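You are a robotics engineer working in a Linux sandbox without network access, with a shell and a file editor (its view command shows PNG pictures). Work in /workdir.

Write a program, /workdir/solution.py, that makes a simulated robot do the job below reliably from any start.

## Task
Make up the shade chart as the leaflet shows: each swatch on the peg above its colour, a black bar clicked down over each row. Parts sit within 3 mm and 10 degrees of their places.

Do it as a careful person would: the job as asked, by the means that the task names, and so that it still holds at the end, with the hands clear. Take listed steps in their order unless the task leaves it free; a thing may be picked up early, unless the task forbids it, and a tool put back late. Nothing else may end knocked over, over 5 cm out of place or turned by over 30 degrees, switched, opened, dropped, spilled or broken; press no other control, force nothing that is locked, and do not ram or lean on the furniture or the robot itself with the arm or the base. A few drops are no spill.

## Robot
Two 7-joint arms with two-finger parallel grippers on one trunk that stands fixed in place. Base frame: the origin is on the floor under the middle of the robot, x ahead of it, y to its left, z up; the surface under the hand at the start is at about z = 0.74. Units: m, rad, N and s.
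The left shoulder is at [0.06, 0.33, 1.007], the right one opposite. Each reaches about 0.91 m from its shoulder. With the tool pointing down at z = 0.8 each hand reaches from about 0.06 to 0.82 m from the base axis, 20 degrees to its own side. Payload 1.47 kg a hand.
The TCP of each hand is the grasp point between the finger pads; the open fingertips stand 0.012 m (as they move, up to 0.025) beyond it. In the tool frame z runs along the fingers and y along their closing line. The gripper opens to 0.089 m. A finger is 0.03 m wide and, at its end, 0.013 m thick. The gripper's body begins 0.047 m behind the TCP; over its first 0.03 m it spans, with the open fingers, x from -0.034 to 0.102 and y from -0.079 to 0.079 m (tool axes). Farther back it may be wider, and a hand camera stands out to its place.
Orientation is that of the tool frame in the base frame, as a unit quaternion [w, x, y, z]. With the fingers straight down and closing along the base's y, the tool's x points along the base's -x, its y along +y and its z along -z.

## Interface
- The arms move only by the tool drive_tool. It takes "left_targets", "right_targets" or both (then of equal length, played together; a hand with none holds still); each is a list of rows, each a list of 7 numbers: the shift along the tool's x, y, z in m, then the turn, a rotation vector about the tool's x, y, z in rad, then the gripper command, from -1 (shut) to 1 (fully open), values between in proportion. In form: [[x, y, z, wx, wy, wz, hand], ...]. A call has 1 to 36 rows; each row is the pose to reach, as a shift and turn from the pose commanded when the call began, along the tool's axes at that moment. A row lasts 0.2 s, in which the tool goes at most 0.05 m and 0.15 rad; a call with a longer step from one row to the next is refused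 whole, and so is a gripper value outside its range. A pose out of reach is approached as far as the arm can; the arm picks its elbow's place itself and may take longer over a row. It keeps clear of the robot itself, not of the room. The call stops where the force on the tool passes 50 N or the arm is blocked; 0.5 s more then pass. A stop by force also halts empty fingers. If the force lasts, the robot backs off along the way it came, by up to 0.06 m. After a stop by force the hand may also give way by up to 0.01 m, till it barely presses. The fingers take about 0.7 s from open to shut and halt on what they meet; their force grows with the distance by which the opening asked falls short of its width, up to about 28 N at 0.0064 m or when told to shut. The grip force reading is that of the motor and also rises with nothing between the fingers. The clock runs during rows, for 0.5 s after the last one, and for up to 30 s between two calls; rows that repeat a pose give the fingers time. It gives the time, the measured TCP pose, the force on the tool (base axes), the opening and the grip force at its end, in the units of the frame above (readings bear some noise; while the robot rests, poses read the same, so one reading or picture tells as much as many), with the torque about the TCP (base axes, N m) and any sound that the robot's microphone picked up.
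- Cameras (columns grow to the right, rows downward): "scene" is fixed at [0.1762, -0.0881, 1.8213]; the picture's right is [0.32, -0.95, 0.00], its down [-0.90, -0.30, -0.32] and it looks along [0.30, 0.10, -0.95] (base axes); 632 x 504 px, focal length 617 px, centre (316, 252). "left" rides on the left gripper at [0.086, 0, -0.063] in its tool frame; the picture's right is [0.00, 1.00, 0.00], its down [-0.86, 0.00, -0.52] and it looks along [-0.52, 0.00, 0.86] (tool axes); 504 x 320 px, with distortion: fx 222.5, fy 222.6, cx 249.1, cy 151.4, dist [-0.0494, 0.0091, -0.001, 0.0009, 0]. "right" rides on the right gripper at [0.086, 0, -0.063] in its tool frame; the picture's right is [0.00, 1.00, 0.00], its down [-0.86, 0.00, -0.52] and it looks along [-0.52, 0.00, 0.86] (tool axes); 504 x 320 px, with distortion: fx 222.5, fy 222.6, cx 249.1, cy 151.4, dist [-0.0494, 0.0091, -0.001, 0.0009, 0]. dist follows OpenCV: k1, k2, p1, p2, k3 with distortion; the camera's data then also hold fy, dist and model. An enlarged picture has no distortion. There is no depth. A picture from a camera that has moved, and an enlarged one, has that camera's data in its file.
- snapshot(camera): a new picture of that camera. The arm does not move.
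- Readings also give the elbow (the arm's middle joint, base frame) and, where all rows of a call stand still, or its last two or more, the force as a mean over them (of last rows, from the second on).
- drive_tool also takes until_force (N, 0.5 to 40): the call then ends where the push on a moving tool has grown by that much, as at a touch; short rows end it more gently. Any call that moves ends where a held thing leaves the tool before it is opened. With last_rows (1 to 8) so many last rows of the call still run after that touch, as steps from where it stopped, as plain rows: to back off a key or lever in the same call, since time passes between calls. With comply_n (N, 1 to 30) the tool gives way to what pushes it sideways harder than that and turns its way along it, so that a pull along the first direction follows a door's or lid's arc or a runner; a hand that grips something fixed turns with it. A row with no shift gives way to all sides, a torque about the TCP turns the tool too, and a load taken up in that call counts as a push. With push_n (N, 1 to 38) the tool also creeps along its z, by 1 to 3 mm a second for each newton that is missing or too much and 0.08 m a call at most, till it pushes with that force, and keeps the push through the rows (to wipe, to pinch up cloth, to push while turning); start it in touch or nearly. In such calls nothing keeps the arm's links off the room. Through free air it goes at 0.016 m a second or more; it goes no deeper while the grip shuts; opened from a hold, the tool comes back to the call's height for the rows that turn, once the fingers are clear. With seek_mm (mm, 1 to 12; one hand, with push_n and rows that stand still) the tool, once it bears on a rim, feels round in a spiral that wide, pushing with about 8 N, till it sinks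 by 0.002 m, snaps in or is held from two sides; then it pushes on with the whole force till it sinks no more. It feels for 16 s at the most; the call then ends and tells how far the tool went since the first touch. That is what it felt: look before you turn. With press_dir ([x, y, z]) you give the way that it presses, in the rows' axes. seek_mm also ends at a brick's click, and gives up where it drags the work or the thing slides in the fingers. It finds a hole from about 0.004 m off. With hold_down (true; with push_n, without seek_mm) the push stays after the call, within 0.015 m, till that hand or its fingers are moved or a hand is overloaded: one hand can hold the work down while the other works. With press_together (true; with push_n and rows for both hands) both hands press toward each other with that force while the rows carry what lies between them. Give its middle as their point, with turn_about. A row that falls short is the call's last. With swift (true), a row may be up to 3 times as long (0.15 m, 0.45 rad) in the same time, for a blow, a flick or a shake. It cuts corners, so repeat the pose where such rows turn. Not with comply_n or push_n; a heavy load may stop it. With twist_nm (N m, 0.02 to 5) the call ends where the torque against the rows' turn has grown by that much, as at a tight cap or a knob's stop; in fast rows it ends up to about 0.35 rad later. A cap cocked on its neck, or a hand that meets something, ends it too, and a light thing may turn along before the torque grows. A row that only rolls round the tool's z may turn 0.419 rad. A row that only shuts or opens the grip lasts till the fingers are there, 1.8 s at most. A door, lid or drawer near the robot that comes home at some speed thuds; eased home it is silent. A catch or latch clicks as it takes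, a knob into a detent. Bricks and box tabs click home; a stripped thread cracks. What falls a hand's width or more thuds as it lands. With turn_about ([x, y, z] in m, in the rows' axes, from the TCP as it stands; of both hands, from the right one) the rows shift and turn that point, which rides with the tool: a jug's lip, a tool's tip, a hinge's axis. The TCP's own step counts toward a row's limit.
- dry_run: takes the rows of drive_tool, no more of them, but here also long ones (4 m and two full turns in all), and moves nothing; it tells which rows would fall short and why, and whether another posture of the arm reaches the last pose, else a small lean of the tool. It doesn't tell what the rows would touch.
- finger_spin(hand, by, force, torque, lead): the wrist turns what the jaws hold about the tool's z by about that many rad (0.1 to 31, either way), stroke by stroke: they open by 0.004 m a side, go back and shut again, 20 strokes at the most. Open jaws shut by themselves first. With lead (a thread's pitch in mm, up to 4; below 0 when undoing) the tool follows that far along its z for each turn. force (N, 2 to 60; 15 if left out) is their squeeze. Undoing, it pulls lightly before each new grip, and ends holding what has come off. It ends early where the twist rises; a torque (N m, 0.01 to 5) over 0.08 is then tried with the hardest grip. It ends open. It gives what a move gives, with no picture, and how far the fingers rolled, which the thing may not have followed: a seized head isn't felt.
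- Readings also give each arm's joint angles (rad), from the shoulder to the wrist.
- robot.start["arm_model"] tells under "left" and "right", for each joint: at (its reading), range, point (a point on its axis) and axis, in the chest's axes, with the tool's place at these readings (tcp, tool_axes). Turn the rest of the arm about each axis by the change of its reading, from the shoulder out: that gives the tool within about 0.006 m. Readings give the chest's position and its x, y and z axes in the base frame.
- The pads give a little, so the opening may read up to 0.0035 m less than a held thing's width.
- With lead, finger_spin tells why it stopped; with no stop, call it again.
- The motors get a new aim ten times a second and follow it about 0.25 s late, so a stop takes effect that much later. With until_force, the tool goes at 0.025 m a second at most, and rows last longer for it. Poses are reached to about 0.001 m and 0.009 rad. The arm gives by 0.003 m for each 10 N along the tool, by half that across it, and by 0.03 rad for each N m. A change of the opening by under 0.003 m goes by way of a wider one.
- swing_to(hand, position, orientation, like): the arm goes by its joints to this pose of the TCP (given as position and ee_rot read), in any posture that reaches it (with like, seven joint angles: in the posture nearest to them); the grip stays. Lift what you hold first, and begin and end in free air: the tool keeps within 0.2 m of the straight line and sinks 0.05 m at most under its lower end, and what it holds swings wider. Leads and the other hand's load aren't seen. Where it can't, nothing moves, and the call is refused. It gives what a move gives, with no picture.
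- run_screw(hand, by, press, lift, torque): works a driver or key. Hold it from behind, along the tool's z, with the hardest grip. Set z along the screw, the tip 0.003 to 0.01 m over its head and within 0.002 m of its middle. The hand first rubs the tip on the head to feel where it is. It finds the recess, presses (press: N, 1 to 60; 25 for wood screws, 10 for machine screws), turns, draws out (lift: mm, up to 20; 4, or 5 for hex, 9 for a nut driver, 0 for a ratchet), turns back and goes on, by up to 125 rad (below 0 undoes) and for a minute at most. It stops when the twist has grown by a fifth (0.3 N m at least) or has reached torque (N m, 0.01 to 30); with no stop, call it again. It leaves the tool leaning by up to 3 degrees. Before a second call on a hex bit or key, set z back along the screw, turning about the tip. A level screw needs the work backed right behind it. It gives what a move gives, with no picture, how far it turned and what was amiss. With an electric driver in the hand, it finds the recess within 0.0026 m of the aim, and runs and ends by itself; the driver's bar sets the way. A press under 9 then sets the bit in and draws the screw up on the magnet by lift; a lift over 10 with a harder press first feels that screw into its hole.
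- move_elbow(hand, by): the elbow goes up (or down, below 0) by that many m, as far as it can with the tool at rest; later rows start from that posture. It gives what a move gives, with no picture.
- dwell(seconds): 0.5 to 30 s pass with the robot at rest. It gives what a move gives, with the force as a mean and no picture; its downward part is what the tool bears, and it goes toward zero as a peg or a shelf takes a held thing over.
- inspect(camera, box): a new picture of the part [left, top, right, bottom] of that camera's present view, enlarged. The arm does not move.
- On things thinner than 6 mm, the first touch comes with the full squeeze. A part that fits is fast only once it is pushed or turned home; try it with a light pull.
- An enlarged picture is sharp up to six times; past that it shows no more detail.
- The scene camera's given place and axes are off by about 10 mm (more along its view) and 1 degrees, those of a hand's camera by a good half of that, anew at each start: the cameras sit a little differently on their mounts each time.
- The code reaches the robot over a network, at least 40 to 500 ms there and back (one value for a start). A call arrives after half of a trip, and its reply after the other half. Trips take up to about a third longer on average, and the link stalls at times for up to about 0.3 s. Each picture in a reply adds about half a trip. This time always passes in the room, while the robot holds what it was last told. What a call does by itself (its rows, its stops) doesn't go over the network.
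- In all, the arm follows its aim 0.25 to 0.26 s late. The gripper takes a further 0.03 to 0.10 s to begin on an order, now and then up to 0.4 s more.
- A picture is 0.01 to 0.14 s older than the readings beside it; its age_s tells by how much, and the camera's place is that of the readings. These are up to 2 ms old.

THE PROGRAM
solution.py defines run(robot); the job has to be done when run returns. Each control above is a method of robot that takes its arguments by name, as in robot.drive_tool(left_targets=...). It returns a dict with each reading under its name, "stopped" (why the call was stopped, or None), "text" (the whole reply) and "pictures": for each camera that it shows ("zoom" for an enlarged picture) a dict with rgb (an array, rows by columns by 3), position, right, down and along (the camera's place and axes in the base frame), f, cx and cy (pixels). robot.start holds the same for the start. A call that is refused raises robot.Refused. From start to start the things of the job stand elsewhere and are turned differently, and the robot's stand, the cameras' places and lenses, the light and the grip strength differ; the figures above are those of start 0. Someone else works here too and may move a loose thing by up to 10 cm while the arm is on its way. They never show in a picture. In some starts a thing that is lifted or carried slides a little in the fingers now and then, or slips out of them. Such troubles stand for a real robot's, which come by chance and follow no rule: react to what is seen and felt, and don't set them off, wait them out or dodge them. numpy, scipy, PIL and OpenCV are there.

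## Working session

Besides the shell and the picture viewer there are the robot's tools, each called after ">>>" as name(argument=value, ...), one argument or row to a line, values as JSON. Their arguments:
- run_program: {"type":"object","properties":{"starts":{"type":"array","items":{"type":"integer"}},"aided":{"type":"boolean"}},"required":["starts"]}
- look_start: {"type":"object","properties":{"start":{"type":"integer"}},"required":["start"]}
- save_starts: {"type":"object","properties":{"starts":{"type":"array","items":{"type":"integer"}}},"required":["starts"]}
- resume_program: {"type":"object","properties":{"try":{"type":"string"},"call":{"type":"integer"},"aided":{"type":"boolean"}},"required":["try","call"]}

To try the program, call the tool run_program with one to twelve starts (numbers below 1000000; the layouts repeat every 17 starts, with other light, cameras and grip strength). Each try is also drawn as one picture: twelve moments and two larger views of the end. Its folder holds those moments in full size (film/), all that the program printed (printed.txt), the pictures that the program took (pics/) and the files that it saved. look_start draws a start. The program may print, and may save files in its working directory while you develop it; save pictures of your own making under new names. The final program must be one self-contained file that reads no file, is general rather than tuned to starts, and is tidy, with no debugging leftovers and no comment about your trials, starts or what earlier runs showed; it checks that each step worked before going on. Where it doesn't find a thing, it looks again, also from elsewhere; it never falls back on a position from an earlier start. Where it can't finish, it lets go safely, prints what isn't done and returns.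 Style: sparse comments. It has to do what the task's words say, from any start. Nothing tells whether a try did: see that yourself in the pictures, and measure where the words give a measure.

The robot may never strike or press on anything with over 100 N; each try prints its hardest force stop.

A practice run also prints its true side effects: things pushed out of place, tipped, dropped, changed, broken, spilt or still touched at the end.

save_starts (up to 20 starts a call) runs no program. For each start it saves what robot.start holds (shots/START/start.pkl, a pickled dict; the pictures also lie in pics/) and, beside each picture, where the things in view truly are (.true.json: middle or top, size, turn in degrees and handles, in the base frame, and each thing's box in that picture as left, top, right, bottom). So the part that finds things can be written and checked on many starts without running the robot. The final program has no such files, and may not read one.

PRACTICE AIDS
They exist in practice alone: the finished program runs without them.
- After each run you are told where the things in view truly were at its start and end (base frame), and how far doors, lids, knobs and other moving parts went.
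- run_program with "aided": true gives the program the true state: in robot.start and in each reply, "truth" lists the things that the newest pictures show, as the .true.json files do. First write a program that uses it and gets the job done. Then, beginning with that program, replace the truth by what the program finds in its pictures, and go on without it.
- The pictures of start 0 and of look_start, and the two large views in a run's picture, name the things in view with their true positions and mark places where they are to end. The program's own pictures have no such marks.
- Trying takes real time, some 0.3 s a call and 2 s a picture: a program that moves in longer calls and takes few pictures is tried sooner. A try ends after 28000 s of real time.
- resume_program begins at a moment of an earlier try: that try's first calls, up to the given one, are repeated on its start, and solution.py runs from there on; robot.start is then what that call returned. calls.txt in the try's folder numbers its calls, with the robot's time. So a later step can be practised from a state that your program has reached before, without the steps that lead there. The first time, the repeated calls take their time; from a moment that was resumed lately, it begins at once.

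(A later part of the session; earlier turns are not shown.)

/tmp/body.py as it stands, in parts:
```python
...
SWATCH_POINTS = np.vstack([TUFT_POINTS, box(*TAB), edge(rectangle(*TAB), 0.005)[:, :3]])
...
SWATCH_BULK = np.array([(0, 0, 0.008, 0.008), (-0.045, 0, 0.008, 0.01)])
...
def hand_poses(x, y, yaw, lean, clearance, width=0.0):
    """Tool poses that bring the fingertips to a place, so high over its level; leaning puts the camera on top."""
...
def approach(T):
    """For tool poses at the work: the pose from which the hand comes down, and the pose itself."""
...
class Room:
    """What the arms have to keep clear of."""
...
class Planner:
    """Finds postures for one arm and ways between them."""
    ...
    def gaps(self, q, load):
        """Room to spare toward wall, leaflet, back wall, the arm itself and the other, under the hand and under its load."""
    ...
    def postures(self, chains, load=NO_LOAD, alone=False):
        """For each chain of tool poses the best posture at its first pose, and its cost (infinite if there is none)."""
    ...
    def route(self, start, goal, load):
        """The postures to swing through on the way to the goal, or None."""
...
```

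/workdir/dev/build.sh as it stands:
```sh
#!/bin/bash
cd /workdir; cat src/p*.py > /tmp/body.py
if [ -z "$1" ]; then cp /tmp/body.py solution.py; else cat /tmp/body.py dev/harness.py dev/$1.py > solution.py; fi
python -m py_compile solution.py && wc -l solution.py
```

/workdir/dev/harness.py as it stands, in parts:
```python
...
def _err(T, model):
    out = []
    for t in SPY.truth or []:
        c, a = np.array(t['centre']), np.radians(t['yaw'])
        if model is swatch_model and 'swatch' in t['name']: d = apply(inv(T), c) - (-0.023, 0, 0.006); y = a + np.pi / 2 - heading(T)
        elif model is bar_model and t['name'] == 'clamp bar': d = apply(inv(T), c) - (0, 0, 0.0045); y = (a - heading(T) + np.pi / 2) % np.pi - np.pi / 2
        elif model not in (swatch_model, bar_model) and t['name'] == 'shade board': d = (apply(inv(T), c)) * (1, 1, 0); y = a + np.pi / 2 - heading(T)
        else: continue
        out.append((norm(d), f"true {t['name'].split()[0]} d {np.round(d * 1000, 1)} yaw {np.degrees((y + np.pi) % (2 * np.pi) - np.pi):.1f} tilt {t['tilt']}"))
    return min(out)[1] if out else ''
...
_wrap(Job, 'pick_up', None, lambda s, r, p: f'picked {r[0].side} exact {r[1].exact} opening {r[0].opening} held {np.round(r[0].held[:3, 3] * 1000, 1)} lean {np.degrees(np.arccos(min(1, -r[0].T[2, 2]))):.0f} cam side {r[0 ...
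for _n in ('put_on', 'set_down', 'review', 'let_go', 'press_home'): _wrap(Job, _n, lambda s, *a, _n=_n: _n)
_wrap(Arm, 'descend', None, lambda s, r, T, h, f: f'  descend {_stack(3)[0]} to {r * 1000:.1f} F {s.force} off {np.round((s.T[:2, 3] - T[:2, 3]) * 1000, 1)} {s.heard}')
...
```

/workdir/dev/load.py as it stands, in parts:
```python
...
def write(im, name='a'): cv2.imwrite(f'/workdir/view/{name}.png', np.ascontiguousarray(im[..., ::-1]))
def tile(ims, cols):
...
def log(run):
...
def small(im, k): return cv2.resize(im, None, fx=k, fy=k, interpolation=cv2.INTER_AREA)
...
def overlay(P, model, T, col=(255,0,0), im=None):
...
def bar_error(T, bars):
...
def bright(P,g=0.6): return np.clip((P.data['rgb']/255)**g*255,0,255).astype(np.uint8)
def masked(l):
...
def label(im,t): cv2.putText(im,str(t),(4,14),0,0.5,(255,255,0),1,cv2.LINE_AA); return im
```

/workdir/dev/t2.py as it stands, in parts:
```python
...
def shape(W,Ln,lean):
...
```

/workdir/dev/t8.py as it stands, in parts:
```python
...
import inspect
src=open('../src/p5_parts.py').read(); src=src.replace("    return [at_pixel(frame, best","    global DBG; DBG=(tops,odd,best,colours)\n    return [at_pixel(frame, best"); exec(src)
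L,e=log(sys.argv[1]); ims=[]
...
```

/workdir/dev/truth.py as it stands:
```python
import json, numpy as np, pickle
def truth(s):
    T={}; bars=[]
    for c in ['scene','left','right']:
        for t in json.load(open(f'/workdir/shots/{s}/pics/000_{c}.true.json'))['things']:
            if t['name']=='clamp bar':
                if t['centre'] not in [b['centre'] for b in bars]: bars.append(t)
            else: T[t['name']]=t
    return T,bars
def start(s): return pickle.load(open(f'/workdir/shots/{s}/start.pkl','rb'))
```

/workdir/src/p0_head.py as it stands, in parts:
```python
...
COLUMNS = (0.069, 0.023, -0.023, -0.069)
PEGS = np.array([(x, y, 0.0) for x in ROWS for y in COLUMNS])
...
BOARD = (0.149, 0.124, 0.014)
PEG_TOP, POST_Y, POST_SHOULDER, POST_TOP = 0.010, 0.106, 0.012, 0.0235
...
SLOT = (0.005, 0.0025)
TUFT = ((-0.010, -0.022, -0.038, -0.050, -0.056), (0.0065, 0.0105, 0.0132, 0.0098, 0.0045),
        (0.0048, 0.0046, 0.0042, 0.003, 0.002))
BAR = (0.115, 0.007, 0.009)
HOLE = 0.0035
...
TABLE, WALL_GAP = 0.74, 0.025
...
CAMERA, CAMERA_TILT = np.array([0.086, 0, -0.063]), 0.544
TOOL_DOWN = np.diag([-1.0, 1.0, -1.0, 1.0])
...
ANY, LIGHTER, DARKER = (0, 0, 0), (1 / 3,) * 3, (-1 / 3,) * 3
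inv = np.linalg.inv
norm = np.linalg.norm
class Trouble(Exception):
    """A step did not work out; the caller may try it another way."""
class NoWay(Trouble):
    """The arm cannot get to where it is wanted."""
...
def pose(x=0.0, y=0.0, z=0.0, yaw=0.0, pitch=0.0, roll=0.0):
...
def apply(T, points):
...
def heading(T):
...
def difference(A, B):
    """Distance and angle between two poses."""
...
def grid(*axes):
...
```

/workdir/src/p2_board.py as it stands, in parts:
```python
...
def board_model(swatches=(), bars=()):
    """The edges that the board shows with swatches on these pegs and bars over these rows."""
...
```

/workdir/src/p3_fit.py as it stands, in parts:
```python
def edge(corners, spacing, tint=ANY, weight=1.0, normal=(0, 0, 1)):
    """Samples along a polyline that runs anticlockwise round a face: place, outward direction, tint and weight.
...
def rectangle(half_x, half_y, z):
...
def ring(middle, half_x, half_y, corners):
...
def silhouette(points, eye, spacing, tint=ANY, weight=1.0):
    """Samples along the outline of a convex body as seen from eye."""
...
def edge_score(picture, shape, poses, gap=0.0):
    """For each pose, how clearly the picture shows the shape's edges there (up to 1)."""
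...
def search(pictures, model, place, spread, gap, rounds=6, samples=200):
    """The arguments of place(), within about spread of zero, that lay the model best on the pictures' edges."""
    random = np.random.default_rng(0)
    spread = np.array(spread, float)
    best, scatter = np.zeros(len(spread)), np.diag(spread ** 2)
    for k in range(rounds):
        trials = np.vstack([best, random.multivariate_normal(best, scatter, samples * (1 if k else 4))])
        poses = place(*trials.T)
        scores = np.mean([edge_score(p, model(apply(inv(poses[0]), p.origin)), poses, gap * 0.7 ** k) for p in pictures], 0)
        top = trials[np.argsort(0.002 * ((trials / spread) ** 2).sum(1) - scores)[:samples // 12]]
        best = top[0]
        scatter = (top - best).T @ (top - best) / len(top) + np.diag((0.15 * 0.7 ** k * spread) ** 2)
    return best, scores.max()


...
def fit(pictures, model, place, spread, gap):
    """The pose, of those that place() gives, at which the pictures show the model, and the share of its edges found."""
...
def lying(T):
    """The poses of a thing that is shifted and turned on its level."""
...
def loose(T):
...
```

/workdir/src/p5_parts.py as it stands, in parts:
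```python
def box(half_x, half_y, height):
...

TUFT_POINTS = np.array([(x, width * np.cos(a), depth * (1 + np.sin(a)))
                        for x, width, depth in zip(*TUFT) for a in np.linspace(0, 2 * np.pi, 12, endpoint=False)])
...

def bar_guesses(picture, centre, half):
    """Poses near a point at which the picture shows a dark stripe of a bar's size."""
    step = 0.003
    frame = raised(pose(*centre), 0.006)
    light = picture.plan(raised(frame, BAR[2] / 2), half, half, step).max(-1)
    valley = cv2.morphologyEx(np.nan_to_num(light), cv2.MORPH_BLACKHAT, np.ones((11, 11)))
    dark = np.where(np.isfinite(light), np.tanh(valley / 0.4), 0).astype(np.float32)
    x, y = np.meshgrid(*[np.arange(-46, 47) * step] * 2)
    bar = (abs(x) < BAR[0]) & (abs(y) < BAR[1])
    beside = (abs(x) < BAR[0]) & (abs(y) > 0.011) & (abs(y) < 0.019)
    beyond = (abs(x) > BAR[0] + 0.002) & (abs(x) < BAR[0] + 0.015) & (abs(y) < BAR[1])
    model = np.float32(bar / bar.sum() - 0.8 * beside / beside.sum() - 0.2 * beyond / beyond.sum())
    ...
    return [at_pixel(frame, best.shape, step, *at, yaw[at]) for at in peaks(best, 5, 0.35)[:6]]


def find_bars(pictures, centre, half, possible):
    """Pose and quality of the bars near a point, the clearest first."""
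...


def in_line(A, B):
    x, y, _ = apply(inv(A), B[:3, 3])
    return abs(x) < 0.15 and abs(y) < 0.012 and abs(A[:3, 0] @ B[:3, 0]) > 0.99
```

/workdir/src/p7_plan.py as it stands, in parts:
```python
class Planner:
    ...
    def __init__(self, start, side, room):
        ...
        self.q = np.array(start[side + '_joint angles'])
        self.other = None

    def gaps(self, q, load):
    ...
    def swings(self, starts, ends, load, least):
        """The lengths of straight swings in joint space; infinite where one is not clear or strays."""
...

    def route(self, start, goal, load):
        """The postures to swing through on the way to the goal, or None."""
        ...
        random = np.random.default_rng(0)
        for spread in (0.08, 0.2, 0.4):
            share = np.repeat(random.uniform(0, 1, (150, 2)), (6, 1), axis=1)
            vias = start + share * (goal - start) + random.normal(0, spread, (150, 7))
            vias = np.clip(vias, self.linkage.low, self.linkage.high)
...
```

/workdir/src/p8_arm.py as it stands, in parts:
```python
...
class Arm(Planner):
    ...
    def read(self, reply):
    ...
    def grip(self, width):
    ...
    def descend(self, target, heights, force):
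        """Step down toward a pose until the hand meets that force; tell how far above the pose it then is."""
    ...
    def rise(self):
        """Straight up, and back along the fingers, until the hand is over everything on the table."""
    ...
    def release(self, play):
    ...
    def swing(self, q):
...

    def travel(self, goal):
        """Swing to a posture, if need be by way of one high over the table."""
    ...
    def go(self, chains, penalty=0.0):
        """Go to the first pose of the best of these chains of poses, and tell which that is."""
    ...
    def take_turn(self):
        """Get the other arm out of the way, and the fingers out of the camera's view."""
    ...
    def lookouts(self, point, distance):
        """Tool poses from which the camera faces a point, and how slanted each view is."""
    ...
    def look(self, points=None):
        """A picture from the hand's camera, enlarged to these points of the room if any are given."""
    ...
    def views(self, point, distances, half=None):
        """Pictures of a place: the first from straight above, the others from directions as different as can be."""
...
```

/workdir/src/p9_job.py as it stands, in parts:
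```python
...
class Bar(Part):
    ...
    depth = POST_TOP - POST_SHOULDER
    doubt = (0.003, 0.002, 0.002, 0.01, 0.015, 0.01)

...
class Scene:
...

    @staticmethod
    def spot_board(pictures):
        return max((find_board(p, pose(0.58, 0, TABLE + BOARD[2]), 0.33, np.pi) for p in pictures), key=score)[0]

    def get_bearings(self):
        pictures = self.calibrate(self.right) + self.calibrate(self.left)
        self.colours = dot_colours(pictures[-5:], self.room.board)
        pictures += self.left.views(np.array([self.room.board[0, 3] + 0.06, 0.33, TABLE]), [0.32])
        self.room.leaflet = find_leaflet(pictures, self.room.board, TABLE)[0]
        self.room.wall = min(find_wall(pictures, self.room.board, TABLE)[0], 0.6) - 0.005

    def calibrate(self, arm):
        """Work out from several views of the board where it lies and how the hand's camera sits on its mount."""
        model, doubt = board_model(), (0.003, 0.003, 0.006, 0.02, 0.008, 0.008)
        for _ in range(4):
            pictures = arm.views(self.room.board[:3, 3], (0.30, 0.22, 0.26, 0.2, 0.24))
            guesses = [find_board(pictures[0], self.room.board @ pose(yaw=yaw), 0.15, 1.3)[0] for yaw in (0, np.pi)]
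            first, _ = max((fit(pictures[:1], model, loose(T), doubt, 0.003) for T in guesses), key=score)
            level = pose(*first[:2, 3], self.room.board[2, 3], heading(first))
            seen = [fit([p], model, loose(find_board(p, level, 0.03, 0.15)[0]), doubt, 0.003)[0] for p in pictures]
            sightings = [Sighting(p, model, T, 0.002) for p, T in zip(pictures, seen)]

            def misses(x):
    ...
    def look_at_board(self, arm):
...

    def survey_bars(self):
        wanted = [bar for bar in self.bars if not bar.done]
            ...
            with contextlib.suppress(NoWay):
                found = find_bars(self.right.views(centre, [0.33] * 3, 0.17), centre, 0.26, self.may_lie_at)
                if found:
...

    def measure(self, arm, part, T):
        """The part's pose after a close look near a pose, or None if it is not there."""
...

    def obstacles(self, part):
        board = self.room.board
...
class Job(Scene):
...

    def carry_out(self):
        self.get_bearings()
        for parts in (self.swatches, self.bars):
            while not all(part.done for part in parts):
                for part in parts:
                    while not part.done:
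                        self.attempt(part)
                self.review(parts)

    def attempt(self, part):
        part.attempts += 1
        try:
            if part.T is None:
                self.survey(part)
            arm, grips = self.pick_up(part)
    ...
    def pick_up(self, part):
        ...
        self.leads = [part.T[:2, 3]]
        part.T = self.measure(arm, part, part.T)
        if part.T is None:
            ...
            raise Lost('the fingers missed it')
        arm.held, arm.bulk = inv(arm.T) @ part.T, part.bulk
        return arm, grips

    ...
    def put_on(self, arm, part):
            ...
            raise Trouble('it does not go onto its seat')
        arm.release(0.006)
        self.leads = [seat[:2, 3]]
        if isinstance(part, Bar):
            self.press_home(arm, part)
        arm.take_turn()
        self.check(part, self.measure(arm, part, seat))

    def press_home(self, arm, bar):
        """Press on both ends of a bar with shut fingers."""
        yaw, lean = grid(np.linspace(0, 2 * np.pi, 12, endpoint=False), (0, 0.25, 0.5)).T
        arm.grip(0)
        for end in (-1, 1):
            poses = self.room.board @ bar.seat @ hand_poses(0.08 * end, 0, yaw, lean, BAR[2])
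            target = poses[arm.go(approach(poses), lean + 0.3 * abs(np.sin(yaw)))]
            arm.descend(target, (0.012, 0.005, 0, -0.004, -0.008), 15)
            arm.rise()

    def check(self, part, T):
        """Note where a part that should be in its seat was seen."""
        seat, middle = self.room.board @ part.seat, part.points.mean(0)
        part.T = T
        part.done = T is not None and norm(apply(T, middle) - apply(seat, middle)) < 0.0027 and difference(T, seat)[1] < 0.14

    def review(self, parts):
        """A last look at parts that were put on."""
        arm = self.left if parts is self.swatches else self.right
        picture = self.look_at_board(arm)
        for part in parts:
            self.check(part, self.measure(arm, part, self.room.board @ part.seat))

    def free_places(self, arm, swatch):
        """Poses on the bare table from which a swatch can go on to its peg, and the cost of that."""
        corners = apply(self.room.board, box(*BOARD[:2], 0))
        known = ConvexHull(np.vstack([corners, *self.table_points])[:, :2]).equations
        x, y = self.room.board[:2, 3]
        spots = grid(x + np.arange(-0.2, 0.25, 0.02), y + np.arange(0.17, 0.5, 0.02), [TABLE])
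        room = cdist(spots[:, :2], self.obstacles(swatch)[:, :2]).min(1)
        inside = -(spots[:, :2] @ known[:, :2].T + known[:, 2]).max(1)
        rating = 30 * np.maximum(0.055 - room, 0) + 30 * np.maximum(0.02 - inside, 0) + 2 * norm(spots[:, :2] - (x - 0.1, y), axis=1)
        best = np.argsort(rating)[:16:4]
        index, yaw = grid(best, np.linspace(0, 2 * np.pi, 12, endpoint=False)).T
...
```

```bash
cd /workdir/runs/010_start0; sed -n 42,56p calls.txt | cut -c1-420; cd /workdir/dev;  export OPENBLAS_NUM_THREADS=1; cat > t19.py <<'EOF'
exec(open('load.py').read())
L,e=log('010_start0'); st=start(0); r=e['room']; room=Room(0.74,r['wall'],r['board'],r['leaflet'])
A,R=Planner(st,'left',room),Planner(st,'right',room); A.other,R.other=R,A
R.q=R.postures((pose(0.36,-0.46,0.98)@TOOL_DOWN)[None,None])[0][0]
T=L[19]['T']; q0=A.postures(T[None,None])[0][0]; print(q0)
held=pose(0,0,0.0277)@np.diag([-1.,1,-1,1]); load=np.c_[apply(held,SWATCH_BULK[:,:3]),SWATCH_BULK[:,3]]
q1,c=A.postures(approach(room.board@pose(*PEGS[0])@inv(held))[None],load); print(q1,c)
along=np.linspace(0,1,10)[:,None]; tool,g=A.gaps(q0+along*(q1[0]-q0),load); print(np.c_[tool[:,:3,3],g])
print(A.route(q0,q1[0],load))
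EOF
python t19.py
```

```text
42 96.4 s swing_to
43 96.5 s inspect
44 97.8 s drive_tool
45 100.5 s drive_tool
46 101.6 s drive_tool
47 102.4 s drive_tool
48 103.2 s drive_tool
49 104.3 s drive_tool
50 105.3 s drive_tool
51 106.3 s drive_tool
52 110.1 s swing_to
53 111.5 s swing_to
54 114.1 s drive_tool
55 115.2 s drive_tool
56 116.0 s drive_tool
[ 0.2604  0.9975 -0.3651  0.9499  0.3248  1.2441  0.2063]
[[ 0.8555  0.8071 -0.4283  1.265   0.3367  1.1392 -2.7942]] [0.]
[[ 0.7525  0.2746  0.8367  0.0772  0.0823  0.0541  0.3564  0.5044  0.0489  0.0369]
 [ 0.745   0.2367  0.8386  0.0941  0.0448  0.0595  0.3546  0.4969  0.0489  0.0388]
 [ 0.7352  0.1996  0.8405  0.1061  0.0196  0.0795  0.3528  0.4895  0.0489  0.0407]
 [ 0.7233  0.1633  0.8422  0.1061 -0.0258  0.1127  0.3508  0.474   0.0489  0.0425]
 [ 0.7092  0.1281  0.844   0.1061 -0.0052  0.123   0.3487  0.4591  0.0489  0.0442]
 [ 0.6932  0.0941  0.8456  0.1061  0.0001  0.1396  0.3464  0.4448  0.0489  0.0405]
 [ 0.6752  0.0613  0.8472  0.1061  0.0201  0.1587  0.3441  0.4002  0.0489  0.0234]
 [ 0.6555  0.0299  0.8487  0.1061  0.0448  0.188   0.3416  0.3676  0.0489  0.0249]
 [ 0.634   0.      0.8501  0.1061  0.0693  0.226   0.339   0.3492  0.0489  0.0264]
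 [ 0.6108 -0.0283  0.8514  0.1061  0.0934  0.253   0.3362  0.3107  0.0489  0.0277]]
[array([ 0.5283,  0.779 , -0.4301,  1.3192,  0.347 ,  1.2736, -0.5435]), array([ 0.8555,  0.8071, -0.4283,  1.265 ,  0.3367,  1.1392, -2.7942])]
```

```bash
cd /workdir; python - <<'EOF'
def sub(f,a,b,n=1):
    s=open(f).read(); assert a in s,(f,a); open(f,'w').write(s.replace(a,b,n))
def between(f,a,b,new):
    s=open(f).read(); i=s.index(a); j=s.index(b,i) if b else len(s); open(f,'w').write(s[:i]+new+s[j:])
sub('src/p0_head.py','''TUFT = ((-0.010, -0.022, -0.038, -0.050, -0.056), (0.0065, 0.0105, 0.0132, 0.0098, 0.0045),
        (0.0048, 0.0046, 0.0042, 0.003, 0.002))''','''TUFT = ((-0.010, -0.0215, -0.0383, -0.0504, -0.0565), (0.0063, 0.0106, 0.0134, 0.0101, 0.0046),
        (0.005, 0.005, 0.0046, 0.0028, 0.0005))''')
sub('src/p5_parts.py','(x, width * np.cos(a), depth * (1 + np.sin(a)))','(x, width * np.cos(a), 0.0047 + depth * np.sin(a))')
sub('src/p3_fit.py','''samples * (1 if k else 4))])
''','''samples * (1 if k else 4))])
        trials = np.clip(trials, -3 * spread, 3 * spread)
''')
between('src/p5_parts.py','HOLES = ','def bar_guesses','''BAR_TOP = edge(rectangle(*BAR), 0.002)
BAR_TOP = np.vstack([BAR_TOP[(abs(BAR_TOP[:, 0]) > BAR[0] - 1e-4) | (np.arange(len(BAR_TOP)) % 3 == 0)]]
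                    + [edge(ring((x, 0, BAR[2]), HOLE, HOLE, 12), 0.002) for x in (-POST_Y, POST_Y)])


def bar_model(eye):
    """The top may gleam and the shadow be as dark as the bar, so the edges may have any tint."""
    foot = silhouette(box(*BAR), eye, 0.006, ANY, 0.15)
    return np.vstack([BAR_TOP, foot[foot[:, 2] < 0.001]])


''')
between('src/p5_parts.py','def find_bars','def in_line','''def trace_bar(pictures, guess):
    """The pose near a guess at which all pictures together best show a bar's long edges, and then its ends."""
    xs, ys, zs = np.linspace(-0.08, 0.08, 5), np.arange(-0.026, 0.026, 0.001), np.arange(0, 0.031, 0.002)
    level = pose(*guess[:2, 3], TABLE, heading(guess))
    shapes = [bar_model(apply(inv(guess), picture.origin)) for picture in pictures]
    poses = level @ pose(*grid(xs, ys, zs).T)
    volume = sum(edge_score(p, shape[abs(shape[:, 0]) < 0.02], poses) for p, shape in zip(pictures, shapes))
    volume = np.pad(volume.reshape(len(xs), len(ys), len(zs)), ((0, 0), (8, 8), (8, 8)))
    y, z, swerve, climb = np.mgrid[:len(ys), :len(zs), -6:7, -6:7].reshape(4, -1)
    along = np.linspace(-1, 1, len(xs))[:, None]
    lines = volume[np.arange(len(xs))[:, None], np.int32(8.5 + y + along * swerve), np.int32(8.5 + z + along * climb)]
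    k = np.where(z >= abs(climb), lines.sum(0), 0).argmax()
    line = level @ pose(0, ys[y[k]], zs[z[k]], swerve[k] * 0.001 / xs[-1], -climb[k] * 0.002 / xs[-1])
    poses = line @ pose(np.arange(-0.09, 0.09, 0.0007))
    ends = sum(edge_score(p, shape[abs(shape[:, 0]) > 0.1], poses) for p, shape in zip(pictures, shapes))
    return poses[ends.argmax()]


def find_bars(pictures, centre, half, possible):
    """Pose and quality of the bars near a point, the clearest first."""
    found = []
    for guess in (g for picture in pictures for g in bar_guesses(picture, centre, half)):
        if possible(guess) and not any(in_line(guess, T, 0.008) for T, quality in found if quality > 0.6):
            found.append(fit(pictures, bar_model, loose(trace_bar(pictures, guess)), BAR_DOUBT, 0.0015))
    found = sorted(((T, quality) for T, quality in found if quality > 0.4 and possible(T)), key=score, reverse=True)
    return [f for k, f in enumerate(found) if not any(in_line(f[0], T, 0.016) for T, _ in found[:k])]


''')
sub('src/p5_parts.py','''def in_line(A, B):
    x, y, _ = apply(inv(A), B[:3, 3])
    return abs(x) < 0.15 and abs(y) < 0.012''','''def in_line(A, B, within):
    x, y, _ = apply(inv(A), B[:3, 3])
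    return abs(x) < 0.15 and abs(y) < within''')
sub('src/p5_parts.py','BAR_TOP = edge(rectangle(*BAR), 0.002)\n','BAR_DOUBT = (0.0015, 0.001, 0.001, 0.006, 0.01, 0.005)\nBAR_TOP = edge(rectangle(*BAR), 0.002)\n')
EOF
cd dev; export OPENBLAS_NUM_THREADS=1; cat > t20.py <<'EOF'
exec(open('load.py').read())
import os
def report(tag,Ps,c,bars,B):
    t0=time.time()
    def possible(T):
        x,y,z=apply(inv(B),T[:3,3]); return T[0,3]>0.2 and not(abs(x)<BOARD[0]+.007 and abs(y)<BOARD[1]+.007 and z<-0.005)
    F=find_bars(Ps,c,0.26,possible)
    print(tag,f'{time.time()-t0:.0f}s',' '.join(f'q{q:.2f}{np.round(bar_error(T,bars)[:3]).astype(int).tolist()}'.replace(' ','') for T,q in F))
for run in sys.argv[1:]:
    L,e=log(run); B=e['room']['board']
    if 'fits' in e:
        ks=[k for k,l in enumerate(L) if 'survey_bars' in l['stack']]; groups=[]
        for k in ks:
            if groups and groups[-1][-1]==k-1 and len(groups[-1])<4: groups[-1].append(k)
            else: groups.append([k])
        for g in groups[:6]:
            bars=[t for k in g for t in L[k]['truth'] if t['name']=='clamp bar']
            report(g,[masked(L[k]) for k in g],np.array([B[0,3],B[1,3]-0.26,0.74]),bars,B)
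    else:
        s=int(run.split('start')[1])
        report(run,[masked(l) for l in L if l['side']=='right'][-7:],np.array([B[0,3],B[1,3]-0.28,0.74]),truth(s)[1],B)
EOF
python t20.py 010_start0 & python t20.py 008_start0 009_start{3,7,9,10,13,14}; wait
```

```text
[143, 144, 145] 7s q0.54[-1,13,-4] q0.43[-37,-17,19] q0.41[0,11,-7]
[148, 149, 150] 6s q0.81[-2,1,-1] q0.74[1,-1,-2] q0.68[-1,1,-1]
[158, 159, 160] 4s q0.43[5,14,-2]
[163, 164, 165] 6s q0.65[-1,1,-1] q0.64[1,-1,-2]
[183, 184, 185] 4s q0.69[0,-1,-2] q0.68[-1,1,-1]
[203, 204, 205] 3s q0.74[0,-1,-1] q0.62[-1,0,0]
008_start0 30s q0.73[-1,1,-1] q0.72[-1,1,-1] q0.68[0,-1,-1]
009_start3 30s q0.73[-1,0,-1] q0.70[-1,0,-1] q0.69[0,1,-1]
009_start7 12s q0.69[1,0,0] q0.60[0,0,0]
009_start9 10s q0.70[0,-1,-1] q0.64[1,-1,0] q0.64[0,-2,-1]
009_start10 11s q0.76[-2,0,0] q0.71[-1,0,0] q0.47[2,-1,0]
009_start13 11s q0.77[1,0,0] q0.63[1,-1,0] q0.61[-1,0,0]
009_start14 7s q0.73[1,1,-1] q0.72[1,0,-1]
```

```bash
cd /workdir; cat > dev/ed.py <<'EOF'
def sub(f,a,b,n=1):
    f='/workdir/'+f; s=open(f).read(); assert a in s,(f,a); open(f,'w').write(s.replace(a,b,n))
def between(f,a,b,new):
    f='/workdir/'+f; s=open(f).read(); i=s.index(a); j=s.index(b,i) if b else len(s); open(f,'w').write(s[:i]+new+s[j:])
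EOF
python - <<'EOF'
exec(open('/workdir/dev/ed.py').read())
J='src/p9_job.py'
sub('src/p5_parts.py','if quality > 0.4 and possible(T)','if quality > 0.5 and possible(T)')
sub('src/p7_plan.py','''        self.other = None
''','''        self.other, self.random = None, np.random.default_rng(0)
''')
between('src/p7_plan.py','    def route(','        for spread in','''    def route(self, start, goal, load, direct=True):
        """The postures to swing through on the way to the goal, or None."""
        least = np.minimum(self.gaps(np.array([start, goal]), load)[1].min(0) - 0.004, 0)
        if direct and np.isfinite(self.swings(start[None], goal[None], load, least)[0]):
            return [goal]
''')
sub('src/p7_plan.py','random.uniform(0, 1, (150, 2))','self.random.uniform(0.1, 0.9, (150, 2))')
sub('src/p7_plan.py','+ random.normal','+ self.random.normal')
between('src/p8_arm.py','    def travel(','    def go(','''    def detour(self, goal):
        """A way to a posture by way of one high over the table."""
        middle = self.room.board[:3, 3] + (-0.05, 0.15 * self.linkage.outward, 0)
        stops, cost = self.postures(self.lookouts(middle, 0.28)[0][:, None], self.load)
        for k in np.argsort(cost + abs(stops - (self.q + goal) / 2).max(1))[:4]:
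            legs = self.route(self.q, stops[k], self.load), self.route(stops[k], goal, self.load)
            if np.isfinite(cost[k]) and all(legs):
                return legs[0] + legs[1]
        raise NoWay(f'the {self.side} arm finds no way')

    def travel(self, goal):
        """Swing to a posture; where a swing is refused, try another way."""
        for attempt in range(3):
            way = self.route(self.q, goal, self.load, direct=attempt == 0) or self.detour(goal)
            with contextlib.suppress(NoWay):
                for q in way:
                    self.swing(q)
                return
        raise NoWay(f'the {self.side} arm is refused every way')

''')
sub(J,"doubt = (0.003, 0.002, 0.002, 0.01, 0.015, 0.01)","doubt = (0.002, 0.0015, 0.0015, 0.01, 0.012, 0.005)")
sub(J,"self.right.views(centre, [0.33] * 3, 0.17)","self.right.views(centre, [0.33] * 4, 0.17)")
between(J,'    def measure(self','    def obstacles','''    @staticmethod
    def measure(picture, part, T):
        """The part's pose in a picture that should show it near a pose, or None if it is not there."""
        T, quality = fit([picture], part.model, loose(T), part.doubt, 0.002)
        return T if quality > 0.55 else None

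    @staticmethod
    def measure_hold(arm, part):
        """How the part sits between the fingers. One view tells little of depth, so that is kept unless the part has slid."""
        T = arm.T @ arm.held
        points = apply(T, part.points)
        picture = arm.look(points[norm(points - apply(arm.T, CAMERA), axis=1) < 0.14])
        firm, quality = fit([picture], part.model, lying(T), (0.001, 0.0004, 0.005), 0.001)
        if quality < 0.75 or difference(T, firm)[0] > 0.0015:
            slid, better = fit([picture], part.model, loose(T), (0.005, 0.0004, 0.003, 0.005, 0.15, 0.005), 0.002)
            if better > quality + 0.08:
                firm, quality = slid, better
        if quality < 0.4:
            raise Trouble('it has shifted in the fingers')
        arm.held = inv(arm.T) @ firm

''')
between(J,'    def carry_out','    def attempt','''    def carry_out(self):
        self.get_bearings()
        while not all(swatch.done for swatch in self.swatches):
            self.fit_all(self.swatches)
            self.review()
        self.fit_all(self.bars)

    def fit_all(self, parts):
        for part in parts:
            while not part.done:
                self.attempt(part)
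            self.leads = []

''')
sub(J,"part.T = self.measure(arm, part, part.T)","part.T = self.measure(arm.look(apply(part.T, part.points)), part, part.T)")
sub(J,'''        arm.held, arm.bulk = inv(arm.T) @ part.T, part.bulk
''','''        # The fingers centre and align what they grip; only its place along the pads varies.
        arm.held, arm.bulk = inv(grips.poses[k]), part.bulk
        arm.held[[0, 2], 3] = (inv(arm.T) @ part.T)[[0, 2], 3]
''')
between(J,'        arm.release(0.006)\n        self.leads','    def free_places','''        arm.release(0.006)
        self.leads = [seat[:2, 3]]
        arm.take_turn()
        part.T = self.measure(arm.look(apply(seat, part.points)), part, seat)
        if isinstance(part, Bar):
            self.click_down(arm, part)
        else:
            part.done = self.in_seat(part, 0.0027, 0.14)

    def in_seat(self, part, distance, angle):
        if part.T is None:
            return False
        seat, middle = self.room.board @ part.seat, part.points.mean(0)
        return norm(apply(part.T, middle) - apply(seat, middle)) < distance and difference(part.T, seat)[1] < angle

    def click_down(self, arm, bar):
        """Press on both ends with shut fingers; each end snaps home."""
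        yaw, lean = grid(np.linspace(0, 2 * np.pi, 12, endpoint=False), (0, 0.25, 0.5)).T
        arm.grip(0)
        for force in (12, 24):
            heights = []
            for end in (-0.08, 0.08):
                poses = self.room.board @ bar.seat @ hand_poses(end, 0, yaw, lean, BAR[2])
                target = poses[arm.go(approach(poses), lean + 0.3 * abs(np.sin(yaw)))]
                heights.append(arm.descend(target, (0.012, 0.005, 0.002, 0, -0.002, -0.004, -0.007, -0.01), force))
                arm.rise()
            level = max(np.abs(heights)) < 0.0025
            if level and arm.heard.count('snap') >= 2:
                break
        bar.done = level and ('snap' in arm.heard or self.in_seat(bar, 0.005, 0.03))
        if not bar.done:
            raise Trouble('it does not click down')

    def review(self):
        """Another look at all swatches before the bars cover them."""
        self.look_at_board(self.left)
        for row in itertools.batched(self.swatches, len(COLUMNS)):
            seats = [self.room.board @ swatch.seat for swatch in row]
            picture = self.left.look(np.vstack(apply(np.array(seats), SWATCH_POINTS)))
            for swatch, seat in zip(row, seats):
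                swatch.T = self.measure(picture, swatch, seat)
                swatch.done = self.in_seat(swatch, 0.003, 0.16)

''')
sub('dev/harness.py',"'press_home'","'click_down'")
EOF
python --version; dev/build.sh e0
```

```text
Python 3.13.15
1375 solution.py
```

>>> run_program(
  starts=[1,8,13,14],
  aided=true,
)

```text
start 1: the program ran to its end; ended at 119 s after 49 calls; force stops 0; side effects: none; picture: runs/011_start1/film.png
truly, at the start (base frame, m): shade board middle [0.658, -0.024, 0.759], turned 90.0 degrees; black swatch middle [0.498, 0.409, 0.746], turned 69.0 degrees; brown swatch middle [0.642, 0.236, 0.746], turned -16.0 degrees; beige swatch middle [0.775, 0.15, 0.746], turned -108.0 degrees; white swatch middle [0.508, 0.3, 0.746], turned -167.0 degrees; red swatch middle [0.631, 0.309, 0.746], turned 103.0 degrees; orange swatch middle [0.619, 0.4, 0.746], turned 5.0 degrees; yellow swatch middle [0.757, 0.234, 0.746], turned 138.0 degrees; pink swatch middle [0.694, 0.444, 0.746], turned -115.0 degrees; purple swatch middle [0.476, 0.15, 0.746], turned 6.0 degrees; blue swatch middle [0.567, 0.441, 0.746], turned -178.0 degrees; green swatch middle [0.77, 0.379, 0.746], turned -5.0 degrees; grey swatch middle [0.557, 0.164, 0.746], turned -124.0 degrees; clamp bar middle [0.58, -0.191, 0.754], turned 4.0 degrees; clamp bar middle [0.582, -0.233, 0.754], turned 4.0 degrees; clamp bar middle [0.672, -0.338, 0.744], turned -23.0 degrees
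truly, at the end (base frame, m): shade board middle [0.658, -0.024, 0.759], turned 90.0 degrees; black swatch middle [0.498, 0.409, 0.746], turned 69.0 degrees; brown swatch middle [0.642, 0.236, 0.746], turned -16.0 degrees; beige swatch middle [0.775, 0.15, 0.746], turned -108.0 degrees; white swatch middle [0.508, 0.3, 0.746], turned -167.0 degrees; red swatch middle [0.631, 0.309, 0.746], turned 103.0 degrees; orange swatch middle [0.619, 0.4, 0.746], turned 5.0 degrees; yellow swatch middle [0.757, 0.234, 0.746], turned 138.0 degrees; pink swatch middle [0.694, 0.444, 0.746], turned -115.0 degrees; purple swatch middle [0.476, 0.15, 0.746], turned 6.0 degrees; blue swatch middle [0.567, 0.441, 0.746], turned -178.0 degrees; green swatch middle [0.77, 0.379, 0.746], turned -5.0 degrees; grey swatch middle [0.557, 0.164, 0.746], turned -124.0 degrees; clamp bar middle [0.58, -0.191, 0.754], turned 4.0 degrees; clamp bar middle [0.582, -0.233, 0.754], turned 4.0 degrees; clamp bar middle [0.672, -0.338, 0.744], turned -23.0 degrees
Stopped because of the board was not found. Not done: swatch 1, swatch 2, swatch 3, swatch 4, swatch 5, swatch 6, swatch 7, swatch 8, swatch 9, swatch 10, swatch 11, swatch 12, bar 1, bar 2, bar 3.
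t 118.7 cpu 31 calls 49 pics 24 attempts [0, 0, 0, 0, 0, 0, 0, 0, 0, 0, 0, 0, 0, 0, 0] ['49:calibrate:the board was not found']

start 8: the program ran to its end; ended at 125 s after 51 calls; force stops 0; side effects: none; picture: runs/011_start8/film.png
truly, at the start (base frame, m): shade board middle [0.726, -0.091, 0.759], turned -90.0 degrees; black swatch middle [0.923, 0.234, 0.746], turned 136.0 degrees; brown swatch middle [0.672, 0.134, 0.746], turned -155.0 degrees; beige swatch middle [0.532, 0.182, 0.746], turned 167.0 degrees; white swatch middle [0.829, 0.088, 0.746], turned -67.0 degrees; red swatch middle [0.616, 0.409, 0.746], turned 36.0 degrees; orange swatch middle [0.701, 0.3, 0.746], turned -35.0 degrees; yellow swatch middle [0.739, 0.221, 0.746], turned -76.0 degrees; pink swatch middle [0.551, 0.082, 0.746], turned 71.0 degrees; purple swatch middle [0.614, 0.238, 0.746], turned 144.0 degrees; blue swatch middle [0.887, 0.368, 0.746], turned 77.0 degrees; green swatch middle [0.807, 0.167, 0.746], turned 93.0 degrees; grey swatch middle [0.566, 0.326, 0.746], turned -135.0 degrees; clamp bar middle [0.733, -0.265, 0.754], turned 2.0 degrees; clamp bar middle [0.713, -0.44, 0.744], turned -165.0 degrees; clamp bar middle [0.736, -0.349, 0.754], turned 2.0 degrees
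truly, at the end (base frame, m): shade board middle [0.663, -0.074, 0.759], turned -90.0 degrees; black swatch middle [0.923, 0.234, 0.746], turned 136.0 degrees; brown swatch middle [0.672, 0.134, 0.746], turned -155.0 degrees; beige swatch middle [0.532, 0.182, 0.746], turned 167.0 degrees; white swatch middle [0.829, 0.088, 0.746], turned -67.0 degrees; red swatch middle [0.616, 0.409, 0.746], turned 36.0 degrees; orange swatch middle [0.701, 0.3, 0.746], turned -35.0 degrees; yellow swatch middle [0.739, 0.221, 0.746], turned -76.0 degrees; pink swatch middle [0.551, 0.082, 0.746], turned 71.0 degrees; purple swatch middle [0.614, 0.238, 0.746], turned 144.0 degrees; blue swatch middle [0.887, 0.368, 0.746], turned 77.0 degrees; green swatch middle [0.807, 0.167, 0.746], turned 93.0 degrees; grey swatch middle [0.566, 0.326, 0.746], turned -135.0 degrees; clamp bar middle [0.733, -0.265, 0.754], turned 2.0 degrees; clamp bar middle [0.713, -0.44, 0.744], turned -165.0 degrees; clamp bar middle [0.736, -0.349, 0.754], turned 2.0 degrees
Stopped because of the board was not found. Not done: swatch 1, swatch 2, swatch 3, swatch 4, swatch 5, swatch 6, swatch 7, swatch 8, swatch 9, swatch 10, swatch 11, swatch 12, bar 1, bar 2, bar 3.
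t 124.7 cpu 30 calls 51 pics 24 attempts [0, 0, 0, 0, 0, 0, 0, 0, 0, 0, 0, 0, 0, 0, 0] ['51:calibrate:the board was not found']

start 13: the program ran to its end; ended at 1340 s after 815 calls; force stops 0; side effects: none; picture: runs/011_start13/film.png
truly, at the start (base frame, m): shade board middle [0.626, -0.087, 0.759], turned -93.0 degrees; black swatch middle [0.64, 0.274, 0.746], turned -72.0 degrees; brown swatch middle [0.71, 0.375, 0.746], turned -14.0 degrees; beige swatch middle [0.627, 0.193, 0.746], turned 4.0 degrees; white swatch middle [0.749, 0.114, 0.746], turned 178.0 degrees; red swatch middle [0.53, 0.374, 0.746], turned -115.0 degrees; orange swatch middle [0.532, 0.11, 0.746], turned -140.0 degrees; yellow swatch middle [0.679, 0.105, 0.746], turned -133.0 degrees; pink swatch middle [0.912, 0.275, 0.746], turned 140.0 degrees; purple swatch middle [0.493, 0.242, 0.746], turned 121.0 degrees; blue swatch middle [0.775, 0.296, 0.746], turned -77.0 degrees; green swatch middle [0.802, 0.186, 0.746], turned 7.0 degrees; grey swatch middle [0.728, 0.218, 0.746], turned 32.0 degrees; clamp bar middle [0.751, -0.305, 0.751], turned 178.0 degrees; clamp bar middle [0.597, -0.425, 0.744], turned 17.0 degrees; clamp bar middle [0.628, -0.347, 0.754], turned 3.0 degrees
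truly, at the end (base frame, m): shade board middle [0.626, -0.087, 0.759], turned -93.0 degrees; black swatch middle [0.711, -0.023, 0.76], turned -93.0 degrees; brown swatch middle [0.708, -0.069, 0.76], turned -93.0 degrees; beige swatch middle [0.706, -0.115, 0.76], turned -94.0 degrees; white swatch middle [0.704, -0.161, 0.76], turned -93.0 degrees; red swatch middle [0.625, -0.019, 0.76], turned -93.0 degrees; orange swatch middle [0.622, -0.065, 0.76], turned -93.0 degrees; yellow swatch middle [0.62, -0.11, 0.76], turned -94.0 degrees; pink swatch middle [0.618, -0.156, 0.76], turned -93.0 degrees; purple swatch middle [0.539, -0.014, 0.76], turned -93.0 degrees; blue swatch middle [0.537, -0.06, 0.76], turned -93.0 degrees; green swatch middle [0.534, -0.106, 0.76], turned -93.0 degrees; grey swatch middle [0.531, -0.151, 0.76], turned -94.0 degrees; clamp bar middle [0.644, -0.088, 0.771], turned 87.0 degrees; clamp bar middle [0.558, -0.084, 0.771], turned 87.0 degrees; clamp bar middle [0.73, -0.093, 0.771], turned -93.0 degrees
t 1339.7 cpu 127 calls 814 pics 152 attempts [1, 3, 1, 1, 1, 1, 1, 3, 1, 1, 2, 1, 1, 1, 1] ['78:put_on:it slipped out of the fingers', '107:descend:it slipped out of the fingers', '327:pick_up:the fingers missed it']

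start 14: the program ran to its end; ended at 1216 s after 676 calls; force stops 0; side effects: none; picture: runs/011_start14/film.png
truly, at the start (base frame, m): shade board middle [0.418, -0.085, 0.759], turned -90.0 degrees; black swatch middle [0.212, 0.136, 0.746], turned 152.0 degrees; brown swatch middle [0.486, 0.179, 0.746], turned -98.0 degrees; beige swatch middle [0.693, 0.176, 0.746], turned 112.0 degrees; white swatch middle [0.556, 0.167, 0.746], turned 2.0 degrees; red swatch middle [0.235, 0.389, 0.746], turned -105.0 degrees; orange swatch middle [0.476, 0.381, 0.746], turned 18.0 degrees; yellow swatch middle [0.351, 0.375, 0.746], turned -41.0 degrees; pink swatch middle [0.388, 0.19, 0.746], turned -97.0 degrees; purple swatch middle [0.294, 0.165, 0.746], turned 10.0 degrees; blue swatch middle [0.379, 0.094, 0.746], turned 65.0 degrees; green swatch middle [0.473, 0.099, 0.746], turned -156.0 degrees; grey swatch middle [0.445, 0.273, 0.746], turned -146.0 degrees; clamp bar middle [0.458, -0.266, 0.754], turned -8.0 degrees; clamp bar middle [0.3, -0.42, 0.744], turned 10.0 degrees; clamp bar middle [0.316, -0.313, 0.754], turned 1.0 degrees
truly, at the end (base frame, m): shade board middle [0.418, -0.085, 0.759], turned -90.0 degrees; black swatch middle [0.499, -0.015, 0.76], turned -90.0 degrees; brown swatch middle [0.499, -0.062, 0.76], turned -90.0 degrees; beige swatch middle [0.499, -0.108, 0.76], turned -91.0 degrees; white swatch middle [0.499, -0.154, 0.76], turned -91.0 degrees; red swatch middle [0.413, -0.016, 0.76], turned -90.0 degrees; orange swatch middle [0.413, -0.062, 0.76], turned -91.0 degrees; yellow swatch middle [0.412, -0.108, 0.76], turned -91.0 degrees; pink swatch middle [0.412, -0.153, 0.76], turned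 -90.0 degrees; purple swatch middle [0.327, -0.016, 0.76], turned -90.0 degrees; blue swatch middle [0.326, -0.061, 0.76], turned -90.0 degrees; green swatch middle [0.326, -0.107, 0.76], turned -90.0 degrees; grey swatch middle [0.327, -0.154, 0.76], turned -90.0 degrees; clamp bar middle [0.436, -0.085, 0.771], turned 90.0 degrees; clamp bar middle [0.35, -0.085, 0.771], turned 90.0 degrees; clamp bar middle [0.522, -0.085, 0.771], turned 90.0 degrees
t 1215.5 cpu 100 calls 676 pics 121 attempts [2, 1, 3, 1, 1, 1, 1, 1, 1, 1, 1, 1, 1, 1, 1] ['53:pick_up:the fingers missed it', '138:pick_up:something is in the way of the fingers']
```

```bash
cd /workdir/dev; export OPENBLAS_NUM_THREADS=1; cat ../runs/011_start{1,8}/debug.txt | cut -c1-200; cat > t21.py <<'EOF'
exec(open('load.py').read())
ims=[]
for run in ('011_start1','011_start8'):
    L,e=log(run)
    for k in range(5):
        l=L[k]; P=l['P']; im=bright(P,0.8); F=[f for f in e['fits'] if f['pics']==[k]]
        overlay(P,board_model(),F[-1]['T'],(255,0,0),im); ims.append(label(im,f"{k} "+' '.join(f"{f['q']:.2f}" for f in F)))
    ims.append(small(L[5]['P'].data['rgb'],0.63))
    print([(np.round(f['q'],2).item()) for f in e['fits']], [l['things']['shade board']['centre'][:2] for l in L[::3] if 'shade board' in l['things']])
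write(small(tile(ims,3),0.8))
EOF
python t21.py
```

```text
[49 p23] TROUBLE in calibrate Trouble the board was not found
[51 p23] TROUBLE in calibrate Trouble the board was not found
[0.97, 0.72, 0.97, 0.94, 0.6, 0.93, 0.96, 0.98, 0.75, 0.98, 0.93, 0.63, 0.96, 0.95, 0.96, 0.71, 0.96, 0.93, 0.6, 0.94, 0.95, 0.97, 0.75, 0.97, 0.94, 0.63, 0.96, 0.95] [[0.658, -0.024], [0.658, -0.024], [0.658, -0.024], [0.658, -0.024], [0.658, -0.024], [0.658, -0.024], [0.658, -0.024], [0.658, -0.024]]
[0.96, 0.72, 0.96, 0.9, 0.97, 0.57, 0.57, 0.96, 0.73, 0.96, 0.6, 0.94, 0.71, 0.28, 0.96, 0.73, 0.96, 0.55, 0.81, 0.6, 0.67, 0.96, 0.74, 0.96, 0.93, 0.81, 0.6, 0.67] [[0.726, -0.091], [0.726, -0.091], [0.726, -0.091], [0.663, -0.074], [0.663, -0.074], [0.663, -0.074], [0.663, -0.074], [0.663, -0.074]]
```

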